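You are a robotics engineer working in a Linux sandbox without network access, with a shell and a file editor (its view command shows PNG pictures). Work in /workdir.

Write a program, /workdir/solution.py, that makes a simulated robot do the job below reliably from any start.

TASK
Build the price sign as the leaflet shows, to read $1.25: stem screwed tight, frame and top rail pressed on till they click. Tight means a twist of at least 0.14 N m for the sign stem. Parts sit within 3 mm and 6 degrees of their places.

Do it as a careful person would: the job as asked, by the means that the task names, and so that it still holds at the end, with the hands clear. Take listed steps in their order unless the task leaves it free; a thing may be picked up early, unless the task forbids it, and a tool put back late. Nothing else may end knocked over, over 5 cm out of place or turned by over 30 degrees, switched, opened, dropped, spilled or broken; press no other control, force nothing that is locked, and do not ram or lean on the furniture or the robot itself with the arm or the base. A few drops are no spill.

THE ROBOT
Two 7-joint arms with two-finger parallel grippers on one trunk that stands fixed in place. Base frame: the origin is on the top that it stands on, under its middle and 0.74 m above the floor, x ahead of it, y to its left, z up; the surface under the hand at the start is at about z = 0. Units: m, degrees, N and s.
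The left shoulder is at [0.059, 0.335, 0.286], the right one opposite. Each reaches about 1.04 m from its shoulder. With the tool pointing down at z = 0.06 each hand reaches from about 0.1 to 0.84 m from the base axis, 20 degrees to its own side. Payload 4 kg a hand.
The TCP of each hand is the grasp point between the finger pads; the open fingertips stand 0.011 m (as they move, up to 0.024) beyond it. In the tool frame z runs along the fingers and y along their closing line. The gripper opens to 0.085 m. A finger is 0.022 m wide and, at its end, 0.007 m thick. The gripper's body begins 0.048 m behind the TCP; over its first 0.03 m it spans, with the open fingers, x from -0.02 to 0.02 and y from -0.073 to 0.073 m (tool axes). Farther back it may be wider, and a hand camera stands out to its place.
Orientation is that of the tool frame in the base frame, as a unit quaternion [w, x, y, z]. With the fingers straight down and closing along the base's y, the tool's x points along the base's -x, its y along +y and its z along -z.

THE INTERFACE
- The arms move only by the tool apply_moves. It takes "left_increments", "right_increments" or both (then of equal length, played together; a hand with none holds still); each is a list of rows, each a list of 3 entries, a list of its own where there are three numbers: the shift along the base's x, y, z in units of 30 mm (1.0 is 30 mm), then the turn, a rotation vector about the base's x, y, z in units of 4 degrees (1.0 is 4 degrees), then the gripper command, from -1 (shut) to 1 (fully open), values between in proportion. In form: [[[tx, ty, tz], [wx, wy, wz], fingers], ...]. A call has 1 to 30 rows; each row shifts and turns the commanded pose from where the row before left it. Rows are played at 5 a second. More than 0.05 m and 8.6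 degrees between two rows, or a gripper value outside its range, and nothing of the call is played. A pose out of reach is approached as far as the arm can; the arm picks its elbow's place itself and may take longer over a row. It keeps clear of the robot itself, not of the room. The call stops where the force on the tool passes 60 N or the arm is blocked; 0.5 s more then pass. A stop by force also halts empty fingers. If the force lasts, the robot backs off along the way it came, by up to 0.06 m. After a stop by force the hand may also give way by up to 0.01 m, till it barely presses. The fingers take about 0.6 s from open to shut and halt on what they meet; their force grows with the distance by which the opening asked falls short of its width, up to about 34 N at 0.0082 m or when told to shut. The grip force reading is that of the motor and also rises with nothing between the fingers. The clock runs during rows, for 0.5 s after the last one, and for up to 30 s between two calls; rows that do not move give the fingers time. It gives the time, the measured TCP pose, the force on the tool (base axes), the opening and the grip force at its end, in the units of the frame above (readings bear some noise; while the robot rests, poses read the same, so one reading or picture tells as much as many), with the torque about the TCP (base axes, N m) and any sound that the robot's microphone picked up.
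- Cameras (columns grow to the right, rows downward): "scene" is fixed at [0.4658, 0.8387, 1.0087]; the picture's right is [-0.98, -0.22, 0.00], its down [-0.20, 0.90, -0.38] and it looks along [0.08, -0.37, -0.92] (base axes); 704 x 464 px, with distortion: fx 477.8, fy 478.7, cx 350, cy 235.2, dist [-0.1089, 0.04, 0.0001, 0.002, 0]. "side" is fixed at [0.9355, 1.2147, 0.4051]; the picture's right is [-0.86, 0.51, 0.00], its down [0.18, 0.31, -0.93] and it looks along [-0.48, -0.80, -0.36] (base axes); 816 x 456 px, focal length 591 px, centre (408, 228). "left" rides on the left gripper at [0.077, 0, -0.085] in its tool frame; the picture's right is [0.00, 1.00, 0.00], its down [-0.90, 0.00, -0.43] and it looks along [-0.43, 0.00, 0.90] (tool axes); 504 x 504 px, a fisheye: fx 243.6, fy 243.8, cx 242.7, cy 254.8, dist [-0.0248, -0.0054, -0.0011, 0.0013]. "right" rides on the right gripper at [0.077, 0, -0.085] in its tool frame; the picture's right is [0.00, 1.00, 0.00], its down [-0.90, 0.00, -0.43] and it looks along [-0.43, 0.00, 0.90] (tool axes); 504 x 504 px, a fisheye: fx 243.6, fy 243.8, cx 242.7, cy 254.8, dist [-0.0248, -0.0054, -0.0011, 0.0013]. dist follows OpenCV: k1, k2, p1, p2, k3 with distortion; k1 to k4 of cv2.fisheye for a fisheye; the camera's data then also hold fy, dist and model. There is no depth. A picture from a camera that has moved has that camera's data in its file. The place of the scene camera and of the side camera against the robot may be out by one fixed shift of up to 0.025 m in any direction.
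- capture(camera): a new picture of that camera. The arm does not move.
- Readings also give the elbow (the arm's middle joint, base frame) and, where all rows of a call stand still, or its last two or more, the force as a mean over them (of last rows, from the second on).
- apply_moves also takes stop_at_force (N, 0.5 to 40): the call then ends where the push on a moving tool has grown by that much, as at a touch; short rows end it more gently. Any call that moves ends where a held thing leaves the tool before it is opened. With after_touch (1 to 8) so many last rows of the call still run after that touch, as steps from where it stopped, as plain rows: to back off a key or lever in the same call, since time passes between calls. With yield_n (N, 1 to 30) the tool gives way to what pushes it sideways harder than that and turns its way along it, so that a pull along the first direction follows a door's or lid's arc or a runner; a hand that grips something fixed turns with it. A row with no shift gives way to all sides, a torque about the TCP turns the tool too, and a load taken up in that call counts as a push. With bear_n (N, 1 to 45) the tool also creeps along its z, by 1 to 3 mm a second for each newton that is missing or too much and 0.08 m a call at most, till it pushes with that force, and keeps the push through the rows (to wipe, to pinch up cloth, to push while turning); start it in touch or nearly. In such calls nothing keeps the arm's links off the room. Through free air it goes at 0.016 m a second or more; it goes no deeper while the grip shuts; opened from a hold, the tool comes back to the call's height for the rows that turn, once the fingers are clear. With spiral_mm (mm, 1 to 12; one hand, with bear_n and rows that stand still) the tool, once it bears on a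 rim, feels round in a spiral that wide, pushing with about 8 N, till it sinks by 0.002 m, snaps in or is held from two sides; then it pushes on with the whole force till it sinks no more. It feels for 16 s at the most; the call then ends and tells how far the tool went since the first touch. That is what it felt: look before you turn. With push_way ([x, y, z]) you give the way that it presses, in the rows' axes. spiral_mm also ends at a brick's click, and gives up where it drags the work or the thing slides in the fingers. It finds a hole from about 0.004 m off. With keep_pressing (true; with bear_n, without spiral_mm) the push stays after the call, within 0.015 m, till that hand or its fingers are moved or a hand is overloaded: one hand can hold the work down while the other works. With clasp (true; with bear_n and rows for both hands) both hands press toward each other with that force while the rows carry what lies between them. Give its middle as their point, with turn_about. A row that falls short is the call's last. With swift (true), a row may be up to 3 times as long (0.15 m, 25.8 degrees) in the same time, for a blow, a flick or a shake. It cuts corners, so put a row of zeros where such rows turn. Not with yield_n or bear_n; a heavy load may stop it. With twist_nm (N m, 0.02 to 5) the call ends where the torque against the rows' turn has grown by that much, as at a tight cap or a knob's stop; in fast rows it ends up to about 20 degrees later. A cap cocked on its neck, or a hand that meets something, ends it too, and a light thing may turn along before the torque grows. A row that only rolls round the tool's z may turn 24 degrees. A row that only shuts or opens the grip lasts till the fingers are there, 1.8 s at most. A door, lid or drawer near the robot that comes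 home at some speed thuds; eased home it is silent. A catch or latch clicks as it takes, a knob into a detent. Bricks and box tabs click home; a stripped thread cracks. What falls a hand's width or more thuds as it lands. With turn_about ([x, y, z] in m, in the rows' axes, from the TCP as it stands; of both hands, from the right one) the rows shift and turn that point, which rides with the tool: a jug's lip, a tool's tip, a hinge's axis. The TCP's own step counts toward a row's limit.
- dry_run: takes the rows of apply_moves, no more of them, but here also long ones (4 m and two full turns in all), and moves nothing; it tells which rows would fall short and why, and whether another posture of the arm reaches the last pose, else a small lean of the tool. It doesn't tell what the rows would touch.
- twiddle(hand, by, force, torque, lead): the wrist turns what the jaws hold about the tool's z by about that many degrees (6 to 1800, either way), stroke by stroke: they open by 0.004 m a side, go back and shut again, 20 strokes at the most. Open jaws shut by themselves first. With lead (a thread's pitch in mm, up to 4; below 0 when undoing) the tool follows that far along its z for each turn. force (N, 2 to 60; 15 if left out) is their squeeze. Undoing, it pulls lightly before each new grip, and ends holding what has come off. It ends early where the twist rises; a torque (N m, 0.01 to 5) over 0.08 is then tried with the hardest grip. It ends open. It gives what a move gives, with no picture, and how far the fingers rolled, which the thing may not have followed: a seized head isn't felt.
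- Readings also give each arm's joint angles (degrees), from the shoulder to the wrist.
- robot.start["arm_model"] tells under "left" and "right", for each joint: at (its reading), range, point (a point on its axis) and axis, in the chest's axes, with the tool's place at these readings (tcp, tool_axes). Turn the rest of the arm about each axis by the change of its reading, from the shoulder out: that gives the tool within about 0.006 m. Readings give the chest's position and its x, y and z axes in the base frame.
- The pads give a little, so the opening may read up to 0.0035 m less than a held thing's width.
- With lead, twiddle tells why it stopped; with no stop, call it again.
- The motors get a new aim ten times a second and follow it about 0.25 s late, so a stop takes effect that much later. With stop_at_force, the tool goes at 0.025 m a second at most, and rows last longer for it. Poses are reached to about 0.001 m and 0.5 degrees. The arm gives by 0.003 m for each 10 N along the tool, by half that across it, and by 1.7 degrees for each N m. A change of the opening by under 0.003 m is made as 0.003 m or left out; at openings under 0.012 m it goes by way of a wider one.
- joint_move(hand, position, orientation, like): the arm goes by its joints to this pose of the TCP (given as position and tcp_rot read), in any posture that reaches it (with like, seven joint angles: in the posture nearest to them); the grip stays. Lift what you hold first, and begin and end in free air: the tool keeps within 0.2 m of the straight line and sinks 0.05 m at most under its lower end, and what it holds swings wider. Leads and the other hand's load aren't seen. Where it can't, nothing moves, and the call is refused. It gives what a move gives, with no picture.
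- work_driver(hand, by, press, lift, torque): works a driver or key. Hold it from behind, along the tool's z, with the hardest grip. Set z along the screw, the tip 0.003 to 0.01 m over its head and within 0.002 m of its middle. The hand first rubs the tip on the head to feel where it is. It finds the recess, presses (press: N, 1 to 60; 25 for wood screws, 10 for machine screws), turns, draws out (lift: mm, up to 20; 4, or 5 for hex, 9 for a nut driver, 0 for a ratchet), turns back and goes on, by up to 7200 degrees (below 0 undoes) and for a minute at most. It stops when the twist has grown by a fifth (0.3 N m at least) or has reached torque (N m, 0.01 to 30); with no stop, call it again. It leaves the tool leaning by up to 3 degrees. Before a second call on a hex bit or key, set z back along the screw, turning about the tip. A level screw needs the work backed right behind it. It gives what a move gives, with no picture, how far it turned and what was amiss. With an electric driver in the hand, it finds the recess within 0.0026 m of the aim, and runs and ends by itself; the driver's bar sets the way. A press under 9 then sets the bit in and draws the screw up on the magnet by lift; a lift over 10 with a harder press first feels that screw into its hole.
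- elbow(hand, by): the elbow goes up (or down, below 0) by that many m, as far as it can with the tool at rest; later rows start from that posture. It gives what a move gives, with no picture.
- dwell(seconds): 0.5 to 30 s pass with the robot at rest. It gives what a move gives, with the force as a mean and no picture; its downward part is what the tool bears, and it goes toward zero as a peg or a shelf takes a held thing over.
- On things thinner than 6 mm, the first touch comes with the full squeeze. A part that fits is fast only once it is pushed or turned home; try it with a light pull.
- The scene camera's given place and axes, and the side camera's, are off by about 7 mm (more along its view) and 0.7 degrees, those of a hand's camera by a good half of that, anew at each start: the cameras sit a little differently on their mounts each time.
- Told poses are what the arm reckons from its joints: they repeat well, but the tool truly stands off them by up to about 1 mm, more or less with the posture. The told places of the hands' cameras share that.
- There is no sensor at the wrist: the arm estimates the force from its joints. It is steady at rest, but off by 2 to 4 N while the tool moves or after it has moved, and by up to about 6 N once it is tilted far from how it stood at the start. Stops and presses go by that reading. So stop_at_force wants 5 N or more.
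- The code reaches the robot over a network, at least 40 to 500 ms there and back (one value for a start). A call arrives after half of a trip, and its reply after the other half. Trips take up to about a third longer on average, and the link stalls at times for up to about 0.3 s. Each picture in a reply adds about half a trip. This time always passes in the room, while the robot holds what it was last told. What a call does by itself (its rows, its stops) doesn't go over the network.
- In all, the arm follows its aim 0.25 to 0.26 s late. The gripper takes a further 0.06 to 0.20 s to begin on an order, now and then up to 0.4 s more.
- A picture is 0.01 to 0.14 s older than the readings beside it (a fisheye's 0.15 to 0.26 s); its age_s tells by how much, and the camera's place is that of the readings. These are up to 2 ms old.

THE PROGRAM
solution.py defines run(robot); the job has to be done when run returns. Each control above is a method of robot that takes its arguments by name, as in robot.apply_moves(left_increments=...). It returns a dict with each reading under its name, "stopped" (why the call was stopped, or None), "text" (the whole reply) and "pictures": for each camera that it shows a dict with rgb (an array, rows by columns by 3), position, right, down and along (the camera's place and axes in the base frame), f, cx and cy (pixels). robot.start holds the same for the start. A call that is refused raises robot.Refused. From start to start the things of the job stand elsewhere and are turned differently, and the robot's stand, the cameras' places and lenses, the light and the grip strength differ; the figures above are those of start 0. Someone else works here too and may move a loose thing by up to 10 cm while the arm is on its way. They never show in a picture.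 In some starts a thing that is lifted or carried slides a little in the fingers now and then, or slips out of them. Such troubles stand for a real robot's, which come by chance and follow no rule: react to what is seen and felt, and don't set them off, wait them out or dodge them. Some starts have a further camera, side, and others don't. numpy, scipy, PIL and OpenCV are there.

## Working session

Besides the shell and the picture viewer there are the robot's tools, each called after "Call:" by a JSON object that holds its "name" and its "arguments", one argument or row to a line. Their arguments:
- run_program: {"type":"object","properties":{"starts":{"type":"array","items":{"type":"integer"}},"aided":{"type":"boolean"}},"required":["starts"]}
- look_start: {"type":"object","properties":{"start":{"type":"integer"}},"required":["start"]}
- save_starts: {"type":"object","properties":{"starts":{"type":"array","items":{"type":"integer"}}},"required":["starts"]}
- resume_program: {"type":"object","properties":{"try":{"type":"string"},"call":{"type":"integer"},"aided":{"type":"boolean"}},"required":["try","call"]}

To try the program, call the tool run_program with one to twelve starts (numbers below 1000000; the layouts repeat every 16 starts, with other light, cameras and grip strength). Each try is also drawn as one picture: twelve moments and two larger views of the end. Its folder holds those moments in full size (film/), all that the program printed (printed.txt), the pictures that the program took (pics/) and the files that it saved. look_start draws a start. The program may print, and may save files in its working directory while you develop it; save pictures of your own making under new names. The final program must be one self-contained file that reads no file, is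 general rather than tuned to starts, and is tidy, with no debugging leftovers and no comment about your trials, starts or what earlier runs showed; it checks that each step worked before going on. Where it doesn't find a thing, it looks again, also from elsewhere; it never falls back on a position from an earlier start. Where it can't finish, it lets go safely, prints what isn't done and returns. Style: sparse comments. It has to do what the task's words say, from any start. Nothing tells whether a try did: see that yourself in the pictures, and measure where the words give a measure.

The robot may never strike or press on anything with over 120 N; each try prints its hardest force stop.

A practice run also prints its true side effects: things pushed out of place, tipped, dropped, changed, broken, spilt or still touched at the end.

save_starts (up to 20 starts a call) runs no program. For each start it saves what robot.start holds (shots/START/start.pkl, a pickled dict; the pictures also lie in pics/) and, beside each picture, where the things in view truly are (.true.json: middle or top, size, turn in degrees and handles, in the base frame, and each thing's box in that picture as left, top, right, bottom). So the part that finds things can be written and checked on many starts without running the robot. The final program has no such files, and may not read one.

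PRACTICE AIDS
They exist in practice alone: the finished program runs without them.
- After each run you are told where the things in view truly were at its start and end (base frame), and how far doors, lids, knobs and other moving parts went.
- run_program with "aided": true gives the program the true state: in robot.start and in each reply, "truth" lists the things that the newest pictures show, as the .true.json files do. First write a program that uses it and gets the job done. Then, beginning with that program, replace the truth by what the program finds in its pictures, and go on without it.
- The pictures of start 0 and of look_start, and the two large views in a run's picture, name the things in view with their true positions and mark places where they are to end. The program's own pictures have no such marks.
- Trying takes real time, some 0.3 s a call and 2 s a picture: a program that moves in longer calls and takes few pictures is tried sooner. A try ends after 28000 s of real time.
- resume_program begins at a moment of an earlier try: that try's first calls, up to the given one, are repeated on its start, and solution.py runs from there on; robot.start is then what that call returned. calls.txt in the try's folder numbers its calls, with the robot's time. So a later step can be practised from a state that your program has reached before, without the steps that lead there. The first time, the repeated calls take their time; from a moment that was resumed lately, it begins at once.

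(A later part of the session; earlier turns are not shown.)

```bash
cd /workdir && wc -l src/*.py && cat src/a_geom.py src/b_parts.py
```

```text
  207 src/a_geom.py
  171 src/b_parts.py
  223 src/c_vision.py
  146 src/d_search.py
  220 src/e_arm.py
  221 src/f_cell.py
  315 src/g_handling.py
  191 src/h_job.py
 1694 total
"""Builds the price sign: stem, frame, the tiles of $1.25, top rail and sale flash."""
import functools
import itertools

import cv2
import numpy as np
from scipy.spatial import ConvexHull
from scipy.spatial.transform import Rotation

MM = 1e-3
X, Y, UP = np.eye(3)
inv = np.linalg.inv


# ---------------------------------------------------------------- geometry

def unit(v):
    v = np.asarray(v, float)
    return v / (np.linalg.norm(v, axis=-1, keepdims=True) + 1e-12)


def rot(degrees):
    return Rotation.from_rotvec(np.radians(degrees)).as_matrix()


def rotvec(R):
    return np.degrees(Rotation.from_matrix(R).as_rotvec())


def pose(p=(0, 0, 0), R=np.eye(3)):
    T = np.zeros(np.broadcast_shapes(np.shape(p)[:-1], np.shape(R)[:-2]) + (4, 4))
    T[..., :3, :3], T[..., :3, 3], T[..., 3, 3] = R, p, 1
    return T


def shift(x=0.0, y=0.0, z=0.0):
    return pose((x, y, z))


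def turn(x=0.0, y=0.0, z=0.0):
    return pose(R=rot([x, y, z]))


def apply(T, points):
    return np.asarray(points) @ T[:3, :3].T + T[:3, 3]


def moved(T, by):
    return pose(T[..., :3, 3] + by, T[..., :3, :3])


def nudged(T, d):
    """T shifted by d[:3] mm and turned by d[3:] degrees, in its own axes."""
    return T @ pose(d[..., :3] * MM, rot(d[..., 3:]))


def difference(A, B):
    """The nudge that takes A to B."""
    D = inv(A) @ B
    return np.r_[D[:3, 3] / MM, rotvec(D[:3, :3])]


def gap(A, B):
    return np.linalg.norm(A[:3, 3] - B[:3, 3]), np.linalg.norm(rotvec(A[:3, :3].T @ B[:3, :3]))


def dot(a, b):
    return (a * b).sum(-1)


def angle(a, b):
    return np.degrees(np.arccos(np.clip(dot(unit(a), unit(b)), -1, 1)))


def angle_about(a, b, axis):
    return np.degrees(np.arctan2(dot(np.cross(a, b), axis), dot(a, b) - dot(a, axis) * dot(b, axis)))


def heading(v):
    return np.degrees(np.arctan2(v[1], v[0]))


def wrap(a):
    return (a + 180) % 360 - 180


def direction(azimuth, elevation=0.0):
    a, e = np.radians([azimuth, elevation])
    return np.array([np.cos(a) * np.cos(e), np.sin(a) * np.cos(e), np.sin(e)])


def axes(z, x):
    z = unit(z)
    x = unit(x - z * (z @ x))
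    return np.c_[x, np.cross(z, x), z]


def swing(a, b):
    """The shortest turn from direction a to b, as a rotation vector."""
    return unit(np.cross(a, b)) * angle(a, b)


def between(A, B, step, sweep=7.0, long_way=False):
    """Even steps from pose A to B: the z axis swings the short way while the pose rolls about it."""
    tilt, way = swing(A[:3, 2], B[:3, 2]), B[:3, 3] - A[:3, 3]
    roll = angle_about(rot(tilt) @ A[:3, 0], B[:3, 0], B[:3, 2])
    roll -= np.copysign(360, roll) * long_way
    count = np.ceil(max(1, np.linalg.norm(way) / step, np.hypot(np.linalg.norm(tilt), roll) / sweep))
    t = np.arange(1, count + 1)[:, None] / count
    return pose(A[:3, 3] + t * way, rot(t * tilt) @ A[:3, :3] @ rot(t * roll * UP))


class Solid:
    """A convex piece of a part, given by its corners in mm."""

    def __init__(self, corners, colour=None):
        corners = np.array(corners, float) * MM
        hull = ConvexHull(corners)
        self.colour, self.corners = colour, corners[hull.vertices]
        self.planes = hull.equations[np.unique(np.round(hull.equations, 6) + 0.0, axis=0, return_index=True)[1]]
        self.centre = (corners.min(0) + corners.max(0)) / 2
        self.radius = np.linalg.norm(corners - self.centre, axis=1).max()
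        self.edges = []
        for i, (face, others) in enumerate(zip(hull.simplices, hull.neighbors)):
            for k, j in enumerate(others):
                n, m = hull.equations[i, :3], hull.equations[j, :3]
                if i < j and n @ m < 0.9999:
                    self.edges.append((*corners[np.delete(face, k)], n, m))

    def entry(self, origin, rays, margin=0.0):
        """How far along each ray the solid begins (inf for a miss)."""
        out = np.full(len(rays), np.inf)
        to = self.centre - origin
        near = np.flatnonzero(to @ to - (rays @ to) ** 2 < (self.radius + 2 * abs(margin)) ** 2)
        if len(near):
            rate = rays[near] @ self.planes[:, :3].T
            rate[np.abs(rate) < 1e-9] = 1e-9
            t = (margin - self.planes[:, :3] @ origin - self.planes[:, 3]) / rate
            first, last = np.where(rate < 0, t, 0).max(1), np.where(rate > 0, t, np.inf).min(1)
            out[near] = np.where(first < last, first, np.inf)
        return out

    def distance(self, points):
        """A lower bound on the distance of each point from the solid."""
        return (points @ self.planes[:, :3].T + self.planes[:, 3]).max(-1)


def box(x, y, z, colour=None):
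    spans = [(-s / 2, s / 2) if np.isscalar(s) else s for s in (x, y, z)]
    return Solid(list(itertools.product(*spans)), colour)


def lathe(profile, colour=None, sides=36):
    a = np.arange(sides) * 2 * np.pi / sides
    grow = 2 / (1 + np.cos(np.pi / sides))
    return Solid([(grow * r * np.cos(t), grow * r * np.sin(t), z) for r, z in profile for t in a], colour)


class Shape:
    """A part as convex solids, with points sampled along their edges."""

    def __init__(self, solids, step=2.0):
        self.solids = solids
        rows = []
        for solid in solids:
            for a, b, n, m in solid.edges if solid.colour else ():
                count = max(1, round(np.linalg.norm(b - a) / (step * MM)))
                for t in (np.arange(count) + 0.5) / count:
                    rows.append((a + t * (b - a), unit(b - a), n, m, solid.colour))
        self.points, self.along, self.side_a, self.side_b, self.colours = map(np.array, zip(*rows) if rows else [()] * 5)
        self.colour = solids[0].colour
        self.corners = np.vstack([s.corners for s in solids])
        self.skin = np.vstack([np.linspace(a, b, 2 + int(np.linalg.norm(b - a) / 0.008))
                               for s in solids for a, b, _, _ in s.edges])
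        self.skin = self.skin[np.unique(np.round(self.skin / 0.002), axis=0, return_index=True)[1]]
        self.low, self.high = self.corners.min(0), self.corners.max(0)
        self.centre, self.radius = (self.low + self.high) / 2, np.linalg.norm(self.high - self.low) / 2


class Body:
    def __init__(self, shape, T):
        self.shape, self.T = shape, T

    @property
    def centre(self):
        return apply(self.T, self.shape.centre)

    @property
    def heights(self):
        z = self.shape.corners @ self.T[2, :3] + self.T[2, 3]
        return z.min(), z.max()

    def entry(self, origin, rays, margin=0.0, colour=None):
        origin, rays = apply(inv(self.T), origin), rays @ self.T[:3, :3]
        hits = [s.entry(origin, rays, margin) for s in self.shape.solids if colour in (None, s.colour)]
        return np.min(hits, axis=0) if hits else np.full(len(rays), np.inf)

    def distance(self, points, limit=0.03):
        """The least distance of the points from the body, or the limit if they are all farther."""
        points = apply(inv(self.T), points)
        points = points[((points > self.shape.low - limit) & (points < self.shape.high + limit)).all(1)]
        return min([limit] + [s.distance(points).min() for s in self.shape.solids if len(points)])

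    def clearance(self, other, limit=0.03):
        if np.linalg.norm(self.centre - other.centre) > self.shape.radius + other.shape.radius + limit:
            return limit
        return other.distance(apply(self.T, self.shape.skin), self.distance(apply(other.T, other.shape.skin), limit))


# ---------------------------------------------------------------- the parts (mm; x right, y back, z up)

CAMERA = pose((0.0768, 0, -0.0851), np.c_[Y, -direction(0, 25.5), direction(180, 64.5)])


def fingertip(width):
    """How far (m) the fingertips stand beyond the TCP at that opening."""
    return 0.0245 - 0.057 + np.sqrt(0.057 ** 2 - (width / 2 - 0.0055) ** 2)


@functools.lru_cache(None)
def gripper_shape(width, whole):
    w, tip = width / 2 / MM, fingertip(width) / MM
    solids = [box(76, 80, (-150, -64)), box(44, 76, (-66, -56))]
    if whole:
        solids += [lathe([(50, -355), (50, -145)], sides=10), box((38, 105), 36, (-135, -85)),
                   box((-56, -38), 60, (-138, -88)), box((38, 88), 92, (-185, -138))]
    for s in (-1, 1):
        solids.append(Solid([(x, s * y, z) for x in (-11, 11) for y, z in
                             ((w, tip), (w + 8, tip), (w + 15, tip - 12), (w + 15, tip - 40), (w, tip - 38))]))
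        solids.append(Solid([(x, s * y, z) for x in (-19, 19) for y, z in
                             ((w + 2, tip - 38), (w + 30, tip - 38), (w / 2 + 52, -78), (6, -82))]))
    return Shape(solids)


def gripper(T, width, whole=True):
    return Body(gripper_shape(round(width, 3), whole), T)


def block_shape(x, y):
    return Shape([box(x, y, (18.8, 19), "wood"), box(x - 0.2, y - 0.2, (0, 18.8))], 3)


def frame_shape():
    solids = [lathe([(12, 0), (12, 21)], "black", 24), box(201, 11.5, (20, 28), "black"),
              Solid([(x, y, z) for x in (-90, 90) for y, z in ((3, 28), (5.75, 28), (5.75, 74), (5, 74), (3, 69))], "black")]
    for x in (-45.5, 0, 45.5):
        solids += [box((x - 1, x + 1), (-4, 3), (28, 72), "black"), box((x - 5, x + 5), (-5.75, -4), (28, 74), "black")]
    for s in (-1, 1):
        solids += [box((s * 89.5, s * 100.5), 11.5, (28, 98), "black"),
                   box((s * 86, s * 91), (-5.75, -4), (28, 74), "black"),
                   Solid([(s * 95 + a * r, b * r, z) for a in (-1, 1) for b in (-1, 1)
                          for r, z in ((3, 97), (3, 104.5), (1.4, 108))], "black")]
    return Shape(solids)


def flash_shape():
    star = [(42 * k * np.cos(a), 45 + 28 * k * np.sin(a))
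            for a, k in zip(np.radians(np.arange(0, 360, 15)), itertools.cycle((1, 0.82)))]
    plates = [star[1::2]] + [[star[i - 1], star[i], star[i + 1], (0, 45)] for i in range(0, 24, 2)]
    return Shape([Solid([(x, y, z) for x, z in plate for y in (-1.5, 1.5)], "orange") for plate in plates]
                 + [box(36, 3, (12, 30), "orange"), box(24, 3, (0, 13), "orange")], 1.5)


FOOT = Shape([lathe([(59.8, 2.2), (59.7, 10.2), (57.6, 12.3), (17, 15.5)], "black", 72), lathe([(50, 0), (50, 2)], sides=8),
              lathe([(16.5, 15), (13.5, 20)], "black", 24), lathe([(3.6, 20), (3.6, 31), (2.7, 32)], "shiny", 16)], 1.5)
STEM = Shape([lathe([(12, 0), (12, 56)], "steel"), lathe([(7, 56), (7, 69), (5, 72)], "steel", 24)], 1.5)
FRAME, FLASH = frame_shape(), flash_shape()
RAIL = Shape([box(207, 16, (0, 22), "green")])
TILE = Shape([box(40, 4, (0, 66), "tile")], 1.5)
NUMERAL_BLOCK, FITTING_BLOCK = block_shape(130, 170), block_shape(190, 125)
LEAFLET = Shape([Solid([(x, y, z) for x in (-210, 210) for y, z in ((0, 1), (0.5, 1), (134, 265), (134.5, 265))], "white"),
                 Solid([(x, y, z) for x in (-208, 208) for y, z in ((2, 0), (135, 262), (195, 0))])], 6)
LEAFLET_FOOTPRINT = Shape([box(420, (0, 40), (0, 1), "white"), box(420, (40, 300), (0, 1))], 50)

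BLOCK_SLOTS = [shift(x * MM, y * MM, 5 * MM) for y in (70, 0, -70) for x in (-36, 36)]
FRAME_IN_BLOCK, FLASH_IN_BLOCK = shift(0, 40 * MM, 5 * MM), shift(-40 * MM, -35 * MM, 7 * MM)
STEM_ON_STUD, STEM_HOME, FRAME_HOME = shift(z=25 * MM), shift(z=20 * MM), shift(z=75.3 * MM)
TILE_HOMES = [shift((k - 1.5) * 45.5 * MM, 0, 28 * MM) for k in range(4)]
RAIL_HOME, FLASH_HOME = shift(z=98 * MM), shift(z=10 * MM)
PRICE = ("$", "1.", "2", "5")

GLYPHS = dict(zip(("$", "1.", "2", "5", "7", "9"), np.array([[[".+#".index(c) for c in word] for word in row.split()] for row in """
    ............. ............. ............. ............. ............. .............
    ......+...... ....++....... ....++##+.... ...#######+.. ...######+... ....++#+.....
    ....####+.... ..+###+...... ...#######... ...#######+.. ...#######... ...######....
    ...######+... .+####+...... ..+##+..##+.. ...##+....... .......##+... ..+##..+##...
    ..+##..+##... ....##+...... ..+##...###.. ...##........ .......##+... ..##+...##...
    ..+##...#+... ....##+...... ..+#+...###.. ...##........ .......##.... ..##....##+..
    ...##+....... ....##+...... ........##+.. ...##++++.... ......+##.... ..##....##+..
    ...+###...... ....##+...... .......+##... ...#######... ......###.... ..##+...##+..
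    .....###+.... ....##+...... ......+##+... ...##+..##+.. ......##+.... ..+##+++##+..
    ......+##.... ....##+...... ......###.... ........+##.. ......##..... ...+###+##+..
    .......+##... ....##+...... .....###..... .........##.. .....+##..... ........##+..
    ..+#+...##... ....##+...... ....+##+..... .........##.. .....+##..... ........##+..
    ...##...##... ....##+...... ...+##+...... ..+#+...+##.. .....##+..... ..+#....##...
    ...+##+##+... ....##+..+#+. ..+###....... ..+##...+#+.. .....##...... ..##+..+##...
    ....++#++.... ....##+..+##. ..########+.. ...###++##... ....+##...... ..+##++##+...
    ............. ....++...+++. ..########+.. ....+####+... ....+##...... ...+####+....
    """.strip().splitlines()]).transpose(1, 0, 2)))
RAIL_GAPS = (-1.7, 29.3)


class Grip:
    """A pose of the tool in a part's axes, with the width (m) that it holds and the opening to come with."""

    def __init__(self, T, width, opening, cost):
        self.T, self.width, self.opening, self.cost = T, width, opening, cost

    def at(self, T):
        return Grip(T, self.width, self.opening, self.cost)


def grips(cost, width, opening, closing, way, deepest, tilts=(0,)):
    """Grips that come along `way`, or tilted from it about the closing line, with the pads reaching `deepest`."""
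    found = []
    for tilt, side in itertools.product(tilts, (1, -1)):
        along = rot(closing * tilt) @ way
        tip = (deepest - way * 11 * abs(np.sin(np.radians(tilt)))) * MM
        R = axes(along, side * np.cross(closing, along))
        found.append(Grip(pose(tip - along * fingertip(width * MM), R), width * MM, opening * MM,
                          cost + abs(tilt - tilts[0]) / 80))
    return found


def either(make):
    return make(1) + make(-1)


def flipped(shape, T, about):
    """The pose, and the pose turned over about each of these axes through the shape's middle."""
    return [T] + [T @ pose(shape.centre, rot(180 * axis)) @ pose(-shape.centre) for axis in about]


class Kind:
    """A part's shape with the turns that leave it alike to the eye, its ways of lying, and its grips."""

    def __init__(self, shape, flips=(), tips=(0,), holds=()):
        self.shape, self.flips, self.grips = shape, flips, holds
        self.rests = [moved(T, -UP * apply(T, shape.corners)[:, 2].min()) for T in [turn(x=a) for a in tips]]


STEM_KIND = Kind(STEM, [Y], (-90, 0), grips(0, 24, 45, X, Y, (0, 10.5, 28), (-40, -30, -50, -10, 15, 35))
                 + [g for a in range(0, 180, 30) for g in grips(0, 24, 45, direction(a), -UP, (0, 0, 28))])
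FRAME_KIND = Kind(FRAME, [UP], (93.3, -93.3), grips(0, 11.5, 32, Y, -UP, (0, 0, 41), (0, 12, -12, 24, -24))
                  + either(lambda s: either(lambda t: grips(2, 54, 72, UP, s * Y, (t * 45.5, s * 4, 47), (0, 20, -20))))
                  + either(lambda s: grips(2, 24, 45, X, s * Y, (0, s * 10, 7), (0, s * 25)))
                  + either(lambda s: grips(3, 11.5, 36, Y, s * X, (s * -76, 0, 45), (0, 25, -25))))
TILE_KIND = Kind(TILE, [X, Y, UP], (90, -90), grips(0, 4, 20, Y, -UP, (0, 0, 48), (0, 15, -15, 30, -30))
                 + grips(2, 4, 26, Y, UP, (0, 0, 22), (0, 25, -25, 45, -45))
                 + either(lambda s: grips(2, 4, 26, Y, s * X, (0, 0, 13), (0, s * -25)))
                 + either(lambda s: [g for z in (13, 33, 53)
                                     for g in grips(2, 40, 50, X, s * Y, (0, s * 1.7, z), (0, 20, -20))])
                 + either(lambda s: grips(3, 66, 76, UP, s * Y, (0, s * 1.7, 33), (0, 15, -15))))
FLASH_KIND = Kind(FLASH, [UP], (90, -90), grips(0, 3, 20, Y, -UP, (0, 0, 45), (0, 12, -12, 24, -24, 36, -36))
                  + either(lambda s: grips(2, 3, 26, Y, s * X, (s * -18, 0, 42), (0, 25, -25)))
                  + either(lambda s: grips(2, 24, 34, X, s * Y, (0, s * 1.2, -1.5), (0, s * 20)))
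                  + either(lambda s: grips(3, 73, 84, UP, s * Y, (0, s * 1.2, 36.5), (0, 20, -20))))
RAIL_KIND = Kind(RAIL, [Y], (90, -90, 0), grips(0, 16, 36, Y, -UP, (0, 0, 5), (0, 15, -15, 30, -30))
                 + either(lambda s: grips(0, 22, 40, UP, s * Y, (0, s * -2.2, 11)))
                 + either(lambda s: grips(1, 22, 40, UP, s * Y, (0, s * 6, 11), (0, 25, -25)))
                 + grips(2, 16, 36, Y, UP, (0, 0, 18), (0, 25, -25))
                 + either(lambda s: grips(3, 16, 40, Y, s * X, (s * -80, 0, 11), (0, 25, -25))))


class Thing(Body):
    """A thing on the bench, and what is known of it."""

    def __init__(self, name, kind, seat=None, place=np.eye(4)):
        super().__init__(kind.shape, place)
        self.name, self.kind, self.seat, self.label = name, kind, seat, None
        self.lost, self.fallen, self.askew, self.way_known = True, False, False, False

    @property
    def root(self):
        return self.seat.root if self.seat else self

    def lose(self):
        self.lost, self.fallen, self.way_known, self.seat = True, True, False, None
```

```bash
cd /workdir && cat src/e_arm.py src/f_cell.py
```

```text
# ---------------------------------------------------------------- the arms

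UPPER_ARM, FOREARM, HAND = 0.4208, 0.3143, 0.3097
OPEN, HOVER = 0.085, 0.07
GIVE = 0.52 * MM  # how far the aim runs ahead of a pressing tool, per newton


class Trouble(Exception):
    """Something went wrong that another attempt may cure."""


class Hand:
    def __init__(self, cell, name, waiting):
        self.cell, self.name, self.mount = cell, name, Mount()
        self.waiting = pose(waiting, axes(-UP, X))
        start = cell.reply
        self.shoulder = np.add(start["chest position"], start["arm_model"][name]["point"][1])
        self.aim, self.opening, self.tare = self.T, self.width, 0.0
        self.load = self.grip = self.hold = None

    def reading(self, key):
        return np.array(self.cell.reply[f"{self.name}_{key}"])

    @property
    def T(self):
        return pose(self.reading("position"), Rotation.from_quat(np.roll(self.reading("tcp_rot"), -1)).as_matrix())

    @property
    def width(self):
        return float(self.reading("width"))

    def posture(self, T):
        """With the elbow up: how near the arm is to each of its limits (1 at the limit), and the last joint."""
        along = T[..., :3, 2]
        to_wrist = T[..., :3, 3] - HAND * along - self.shoulder
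        span, out = np.linalg.norm(to_wrist, axis=-1, keepdims=True), unit(to_wrist)
        a = (UPPER_ARM ** 2 - FOREARM ** 2 + span ** 2) / (2 * span)
        upper = a * out + np.sqrt(np.maximum(UPPER_ARM ** 2 - a * a, 1e-4)) * unit(UP - out * out[..., 2:])
        fore = unit(to_wrist - upper)
        hinge = unit(np.cross(fore, along))
        j5 = angle_about(unit(np.cross(upper, fore)), hinge, fore)
        j7 = angle_about(hinge, -T[..., :3, 1], along)
        back = np.maximum(0, 0.5 - dot(unit(upper), unit(out * (1, 1, 0))))
        use = [(span[..., 0] - 0.51) / 0.212, j5 / 125, (angle(fore, along) - 62) / 46, j7 / 150, back / 0.85]
        return np.abs(np.stack(use, -1)), j7

    def strain(self, T):
        """A cost for each pose: small for easy postures, infinite beyond the limits."""
        use = self.posture(T)[0]
        return np.where(use.max(-1) > 1, np.inf, (use ** 4).sum(-1) + 0.3 * use[..., 3] ** 2)

    def reach(self, T):
        """The strain of working at each pose, coming from behind it and leaving upward."""
        return (self.strain(T) + self.strain(T @ shift(z=-HOVER)) + self.strain(moved(T, UP * HOVER))) / 3

    def bodies(self, T):
        return [gripper(T, self.width)] + ([Body(self.load.shape, T @ self.hold)] if self.load else [])

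    def clearance(self, T):
        return min(a.clearance(b) for a in self.bodies(T) for b in self.cell.obstacles(self))

    def lowest(self, T):
        return min(body.heights[0] for body in self.bodies(T))

    def leg(self, A, B, margin, floor):
        """A straight, free way from A to B that the joints can follow, or None."""
        if gap(A, B) < (1e-6, 0):
            return []
        far = np.linalg.norm((A - B)[:2, 3]) > 0.06
        for long_way in (False, True):
            steps = between(A, B, 0.028, long_way=long_way)
            use, j7 = self.posture(np.array([A, *steps]))
            if (use <= np.maximum(1.05, use[0] + 0.03)).all() and np.abs(np.diff(j7)).max() < 60:
                if not far or all(self.lowest(T) > floor for T in [A, *steps]):
                    if all(self.clearance(T) > margin for T in steps[::-1]):
                        return [*steps, B]
        return None

    def route(self, goal):
        """The shortest of some ways to the goal; far stretches pass above the loose things where they can."""
        start = self.aim
        margin = min(0.02, self.clearance(start), self.clearance(goal)) - 0.002
        middle = self.shoulder * (1, 1, 0) + 0.43 * direction(heading(goal[:3, 3] + start[:3, 3] - 2 * self.shoulder))
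        outward = unit((middle - self.shoulder) * (1, 1, 0))
        for floor in (self.cell.skyline() + 0.012, 0.06):
            ends = []
            for T in start, goal:
                rise = max(0.02, floor + 0.005 - self.lowest(T))
                ends.append([T, moved(T, UP * rise), moved(T, UP * (rise + 0.05)), moved(T, UP * (rise + 0.12)),
                             moved(T @ shift(z=-0.05), UP * max(0, rise + 0.05 * T[2, 2]))])
            vias = [[]] + [[pose(middle + UP * h, axes(-UP, outward))] for h in (0.28, 0.38)]
            ways = [[start, a, *via, b, goal] for a in ends[0] for via in vias for b in ends[1]]
            ways.sort(key=lambda way: sum(np.dot(gap(A, B), (1, 0.002)) for A, B in zip(way, way[1:])))
            legs = {}
            for way in ways:
                for A, B in zip(way, way[1:]):
                    if (id(A), id(B)) not in legs:
                        legs[id(A), id(B)] = self.leg(A, B, margin, floor)
                    if legs[id(A), id(B)] is None:
                        break
                else:
                    return [T for A, B in zip(way, way[1:]) for T in legs[id(A), id(B)]] or [goal]
        return None

    def call(self, control, **arguments):
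        """Makes a call that may move this arm, and keeps track of the aim and the load."""
        reply = self.cell.call(control, **arguments)
        if reply["stopped"] or control != "apply_moves":
            self.aim = self.T
        if self.load:
            self.load.T = self.T @ self.hold
        for hand in self.cell.hands:
            if hand.load and hand.width < 0.4 * hand.grip.width:
                thing, hand.load = hand.load, None
                if not self.cell.holder(thing):
                    thing.lose()
                    raise Trouble(f"the {thing.name} slipped out of the fingers")
        return reply

    def play(self, poses, **options):
        """Plays the poses as rows, till their end or a stop."""
        fingers = float(np.clip(2 * self.opening / OPEN - 1, -1, 1))
        for first in range(0, len(poses), 30):
            part = [self.aim, *poses[first:first + 30]]
            rows = [[((B - A)[:3, 3] / 0.03).tolist(), (rotvec(B[:3, :3] @ A[:3, :3].T) / 4).tolist(), fingers]
                    for A, B in zip(part, part[1:])]
            self.aim = part[-1]
            reply = self.call("apply_moves", **{self.name + "_increments": rows}, **options)
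            if reply["stopped"]:
                break
        return reply

    def go(self, poses, gain=0.25):
        """Plays a free move and makes sure that the hand arrives. Later moves make up for `gain` of what is left."""
        goal = poses[-1]
        for _ in range(3):
            stopped = self.play([*poses, goal])["stopped"]
            if stopped:
                raise Trouble(f"the {self.name} arm was stopped on its way ({stopped})")
            off, turned = gap(self.T, goal)
            if abs(self.reading("joint angles")[0]) > 115:
                self.unwind()
                poses, off = self.way_to(goal), np.inf
            elif off < 0.002 and turned < 1.2:
                self.aim = nudged(self.aim, gain * difference(self.aim, self.T))
                return
            else:
                self.aim = self.T
                poses = between(self.aim, goal, 0.02)
        if off > 0.005 or turned > 3:
            raise Trouble(f"the {self.name} arm did not reach its aim")

    def unwind(self):
        """Turns the shoulder back where it has come round the wrong way, with the upper arm upright."""
        T, self.aim = pose(self.shoulder + (0.32, 0, 0.09), axes(-UP, X)), self.T
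        note("UNWIND", self.cell.foot, *self.reading("joint angles"))  #DEV
        self.play(self.way_to(T))
        self.call("joint_move", hand=self.name, position=T[:3, 3].tolist(), orientation=[0, 1, 0, 0],
                  like=[0, 2, 0, 88, 0, 90, 0])

    def way_to(self, goal):
        way = self.route(goal)
        if way is None:
            raise Trouble(f"the {self.name} arm has no free way")
        return way

    def travel(self, goal):
        self.go(self.way_to(goal))

    def line(self, goal, step=0.012, gain=0.25):
        self.go(between(self.aim, goal, step), gain)

    def feel(self, goal, force=8, slowly_to=None):
        """Moves gently toward the goal till something is touched. Returns how far short of it the tool is."""
        self.tare = self.reading("force")[2]
        poses = [self.aim] if slowly_to is None else between(self.aim, slowly_to, 0.0015)
        if not self.play([*poses, *between(poses[-1], goal, 0.005), goal], stop_at_force=force)["stopped"]:
            self.unload()
        return gap(self.T, goal)[0]

    def press(self, force, poses=None, **options):
        """Bears down with that force, then takes the load off again. Returns the reply to the pressing."""
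        reply = self.play(poses or [self.aim] * 6, bear_n=force, push_way=[0, 0, -1], **options)
        if not reply["stopped"]:
            level = moved(self.aim, UP * (self.T - self.aim)[2, 3])
            self.aim = moved(level, -UP * GIVE * (self.reading("force")[2] - self.tare))
            self.play(between(self.aim, level, 0.005))
        return reply

    def unload(self):
        if gap(self.aim, self.T)[0] > 0.0015:
            self.play(between(self.aim, self.T, 0.008))

    def fingers(self, opening):
        self.opening = opening
        self.play([self.aim])

    def look(self):
        view = View(self.cell.call("capture", camera=self.name)["pictures"][self.name], self.width, self.mount)
        if self.load:
            self.load.T = view.tool @ self.hold
            view.load = Body(self.load.shape, self.load.T)
        return view

    def look_from(self, target, eyes):
        """Takes a picture of the target from the first of these places that the camera can get to."""
        for eye in eyes:
            R = axes(target - eye, direction(17)) @ rot(np.arange(0, 360, 15)[:, None] * UP)
            tilts = np.repeat([10, 25, -8], len(R))
            T = pose(eye, np.tile(R, (3, 1, 1)) @ rot(tilts[:, None] * Y)) @ shift(*-CAMERA[:3, 3])
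            effort = np.array([gap(self.aim, A)[1] for A in T]) / 400
            cost = self.strain(T) + effort + np.abs(tilts - 10) / 60
            for k in np.argsort(cost)[:10]:
                way = self.route(T[k]) if cost[k] < np.inf and self.clearance(T[k]) > 0.025 else None
                if way is not None:
                    self.go(way)
                    return self.look()
        return None


# ---------------------------------------------------------------- the workplace

BENCH = pose((0.55, 0.55, 0), rot([0, 0, 45]))
FACING = turn(z=-135)  # how a thing stands that faces the bench's front
SURROUNDINGS = [Body(Shape([solid]), BENCH) for solid in (
    box(1600, (-480, 140), (-40, 0)), box(2400, (-500, -400), (0, 1200)),
    box((-900, -420), (-480, 140), (0, 130)), box((400, 900), (-480, 140), (0, 170)))]
UNSEEN = Body(Shape([box(900, (-400, -130), (0, 275)), box(900, (-130, 140), (0, 200))]), BENCH)
WORK_AREA = np.array([(-0.42, -0.44, 0), (0.40, 0.14, 0.27)])
SURVEY = (((-250, 120, 400), (-160, -50)), ((-190, -110, 440), (-160, -30)), ((110, -70, 440), (150, -30)),
          ((210, 130, 390), (150, -50)), ((-30, 230, 360), (-20, -60)))
ON_THE_LEVEL = np.array([1, 1, 0, 0, 0, 1])


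class Cell:
    """The robot, the things on its bench, and the looking that keeps track of them."""

    def __init__(self, robot):
        self.robot, self.reply = robot, dict(robot.start)
        self.hands = self.left, self.right = Hand(self, "left", (0.38, 0.6, 0.3)), Hand(self, "right", (0.3, -0.04, 0.3))
        self.leaflet, self.foot = Thing("leaflet", Kind(LEAFLET), None, FACING), Thing("foot", Kind(FOOT))
        self.numeral_block = Thing("numeral block", Kind(NUMERAL_BLOCK, [UP]), None, FACING)
        self.fitting_block = Thing("fitting block", Kind(FITTING_BLOCK, [UP]), None, FACING)
        self.frame = Thing("frame", FRAME_KIND, self.fitting_block, FACING @ FRAME_IN_BLOCK)
        self.flash = Thing("flash", FLASH_KIND, self.fitting_block, FACING @ FLASH_IN_BLOCK)
        self.tiles = [Thing("tile", TILE_KIND, self.numeral_block, FACING @ slot) for slot in BLOCK_SLOTS]
        self.rail, self.stem = Thing("rail", RAIL_KIND), Thing("stem", STEM_KIND)
        self.things = [self.leaflet, self.foot, self.fitting_block, self.frame, self.flash, self.numeral_block,
                       *self.tiles, self.rail, self.stem]
        self.surveys = 0

    def call(self, control, **arguments):
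        try:
            reply = getattr(self.robot, control)(**arguments)
        except self.robot.Refused as refusal:
            raise Trouble(f"a call was refused ({refusal})") from None
        self.reply.update(reply)
        return reply

    def other(self, hand):
        return self.right if hand is self.left else self.left

    def holder(self, thing):
        return next((hand for hand in self.hands if hand.load is thing), None)

    def standing(self, but=()):
        return [t for t in self.things if not t.lost and t not in but and not self.holder(t)]

    def group(self, root):
        return [root] + [t for t in self.things if t.root is root and t is not root]

    def skyline(self):
        return max([0.11] + [t.heights[1] for t in self.standing([self.leaflet])])

    def obstacles(self, hand):
        other = self.other(hand)
        return [*SURROUNDINGS, *self.standing(), *other.bodies(other.aim)] + ([UNSEEN] if self.leaflet.lost else [])

    def put(self, root, T):
        change = T @ inv(root.T)
        for thing in self.group(root):
            thing.T = change @ thing.T

    def match(self, root, views, spread, reaches, unseen=0.0):
        """Fits a thing, with all that sits in it, to the views. Returns the share of its outline that matches."""
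        group = self.group(root)
        free = Free(group, np.full(6, spread) if root.askew else spread * ON_THE_LEVEL + (0, 0, 0.5, 0, 0, 0))
        matches = fit(group, views, [free], self.standing(group), reaches)
        if not root.askew:
            free.set(free.value * (1, 1, 0, 1))  # the height only takes up the error in the camera's
        return share(*matches.values(), unseen=unseen)

    def locate(self, root, views):
        """Searches the views for a thing, with all that sits in it."""
        group, before, large = self.group(root), root.T, root is self.leaflet
        shape = merged(group)
        rests = [shift(z=level) @ T for T in root.kind.rests for level in (0, 0.019)[:1 + root.fallen]]
        low, high = WORK_AREA.copy()
        if not root.fallen:
            high[2] = max(apply(T, shape.corners)[:, 2].max() for T in rests) + 0.012
        cloud = Cloud(views, shape.colour, self.standing(group), BENCH, low, high, 0.01 if large else 0.004)
        yaws = heading(FACING[:3, 0]) + np.array([-1, 1]) * (20 if large else 180)
        found = []
        for askew in (False, True)[:1 + root.fallen]:
            for T in search(shape, cloud, rests, askew, yaws):
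                bulk = cloud.score(shape, T[None])[0]
                for turned in flipped(shape, T, root.kind.flips[:1]):
                    root.askew = askew
                    self.put(root, turned)
                    score = bulk + self.match(root, views, 6 + 14 * large, (20, 14, 8, 5, 3) if large else (8, 5, 3, 2))
                    note("candidate", root, askew, bulk, score)  #DEV
                    found.append((score - 0.1 * askew + 0.04 * root.T[:3, 0] @ before[:3, 0], root.T, askew))
        score, T, root.askew = max(found, key=lambda f: f[0], default=(0, before, False))
        self.put(root, T if score > 0.7 else before)
        for thing in group:
            thing.lost = score <= 0.7
        note("located", root, score)  #DEV

    def calibrate(self, views):
        """Finds the left camera's turn from how its views of the same things agree."""
        groups = [self.group(t) for t in (self.foot, self.fitting_block, self.numeral_block) if not t.lost]
        bodies = sum(groups, [])
        for reaches in (4, 3, 2), (2, 2):
            frees = [Free(group, 3 * ON_THE_LEVEL) for group in groups]
            frees.append(Free([self.left.mount], [0.3] * 3 + [0.5] * 3, inv(CAMERA)))
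            fit(bodies, views, frees, self.standing(bodies), reaches)
            place_camera_by_fingers(views)

    def survey(self):
        """Looks the bench over, from other places each time, and finds what isn't where it was."""
        views, rng = [], np.random.default_rng(self.surveys)
        for eye, target in SURVEY:
            eye = eye + rng.uniform(-50, 50, 3) * (self.surveys > 0)
            eyes = [apply(BENCH, eye * (k, 1, 1) * MM) for k in (1, 0.8, 0.6)]
            views.append(self.left.look_from(apply(BENCH, np.r_[target, 0] * MM), eyes))
        self.study([v for v in views if v])

    def study(self, views):
        first, self.surveys = self.surveys == 0, self.surveys + 1
        if first:
            place_camera_by_fingers(views)
        roots = [t for t in self.things if t.root is t and not self.holder(t)]
        for root in roots:
            if not root.lost and self.match(root, views, 3, (4, 3, 2)) < 0.4:
                for thing in self.group(root):
                    thing.lost = True
        for root in roots:
            if first and root is self.rail:
                self.calibrate(views)
            if root.lost:
                self.locate(root, views)

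    def look_at(self, thing, *stations, distance=0.22):
        """Pictures of a thing from about these azimuths and elevations."""
        views = [self.left.look_from(thing.centre, [thing.centre + (distance + d) * direction(azimuth + a, elevation + e)
                                                    for d in (0, 0.07) for e in (0, 14) for a in (0, 25, -25, 50, -50)])
                 for azimuth, elevation in stations]
        if not any(views):
            raise Trouble(f"the {thing.name} can't be looked at")
        return [v for v in views if v]

    def follow(self, root, views):
        """Corrects a thing's place from new views, unless it has gone from there."""
        before = root.T
        matched = self.match(root, views, 1 if root.askew else 3, (8, 5, 3, 2), 1.0)
        note("follow", root, matched, *difference(before, root.T))  #DEV
        if matched < 0.4:
            self.put(root, before)
            for thing in self.group(root):
                thing.lost = True
            raise Trouble(f"the {root.name} is not where it was seen")

    def adjust(self, thing, views, play):
        """Fits a thing alone, within its play in its own axes. Returns the share of its outline that matches."""
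        before = thing.T  #DEV
        matched = share(fit([thing], views, [Free([thing], play, thing.T)], self.standing(), (4, 3, 2))[thing])
        note("adjust", thing, matched, *difference(before, thing.T))  #DEV
        return matched

    def read(self, thing, views):
        """Reads a tile or the rail, which tells the way round it is and a tile's label."""
        readings = []
        for T, view in itertools.product(flipped(thing.shape, thing.T, thing.kind.flips), views):
            scores = read_tile(view, T) if thing.shape is TILE else {"rail": read_rail(view, T)}
            readings += [(score, label, T) for label, score in scores.items()]
        score, label, T = max(readings, key=lambda r: r[0])
        note("read", thing, label, *sorted(r[0] for r in readings)[:-4:-1])  #DEV
        thing.way_known = score > (0.6 if thing.shape is TILE else 0.4)
        if thing.way_known:
            thing.T, thing.label = T, label
            thing.name = f"tile {label}" if thing.shape is TILE else label

    def inspect(self, thing):
        """Takes a close look at a thing before it is picked up."""
        if thing.lost:
            raise Trouble(f"the {thing.name} is not to be seen")
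        if thing.seat:
            views = self.look_at(thing, (heading(-thing.T[:3, 1]), 52))
            self.follow(thing.root, views)
            if self.adjust(thing, views, (1, 0.5, 0, 1, 0, 0.5)) < 0.3:
                thing.lose()
                raise Trouble(f"the {thing.name} is not in its place")
        else:
            side = unit(np.cross(UP, thing.T[:3, 2 * (thing is self.stem)]))
            side = heading(side * np.sign(side @ BENCH[:3, 1]))
            views = self.look_at(thing, *[(side + 90, 55), (side - 90, 55)] * thing.fallen, (side, 50), (side, 84))
            self.choose_attitude(thing, views)
            self.follow(thing, views[-1:])
        thing.way_known = True
        if thing.shape in (TILE, RAIL):
            self.read(thing, views)

    def choose_attitude(self, thing, views):
        """Finds which way a loose thing rests."""
        level, centre = max(thing.heights[0], 0), thing.centre
        options = [(thing.T, True)] if thing.fallen else []
        for rest in thing.kind.rests:
            T = shift(z=level * (level > 0.008)) @ turn(z=heading(thing.T[:3, 0])) @ rest
            options.append((moved(T, (centre - apply(T, thing.shape.centre)) * (1, 1, 0)), False))
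        found = []
        for T, askew in options:
            for turned in flipped(thing.shape, T, [Y] * (thing.shape in (STEM, FLASH))):
                thing.T, thing.askew = turned, askew
                found.append((self.match(thing, views, 5, (12, 8, 5, 3, 2)) - 0.08 * askew, thing.T, askew))
        note("attitude", thing, *[f[0] for f in found])  #DEV
        _, thing.T, thing.askew = max(found, key=lambda f: f[0])

    def check_hold(self, hand, view):
        """Corrects how the load sits in the fingers, where it may have slid."""
        free = Free([view.load], (2, 0, 3, 0, 3, 0), view.tool @ shift(z=0.012))
        matched = share(fit([view.load], [view], [free], self.standing(), (12, 8, 5, 3, 2))[view.load])
        slide = difference(hand.load.T, view.load.T)
        note("hold", hand.load, matched, *slide)  #DEV
        if hand.load is self.stem and np.hypot(*slide[:2]) < 4:
            slide[:2] = 0  # its mirroring sides tell little of its distance
        hand.load.T = view.load.T = nudged(hand.load.T, slide * (matched > 0.4))
        hand.hold = inv(view.tool) @ hand.load.T
        if gap(inv(hand.hold), hand.grip.T)[1] > 4:
            hand.grip = hand.grip.at(inv(hand.hold))
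```

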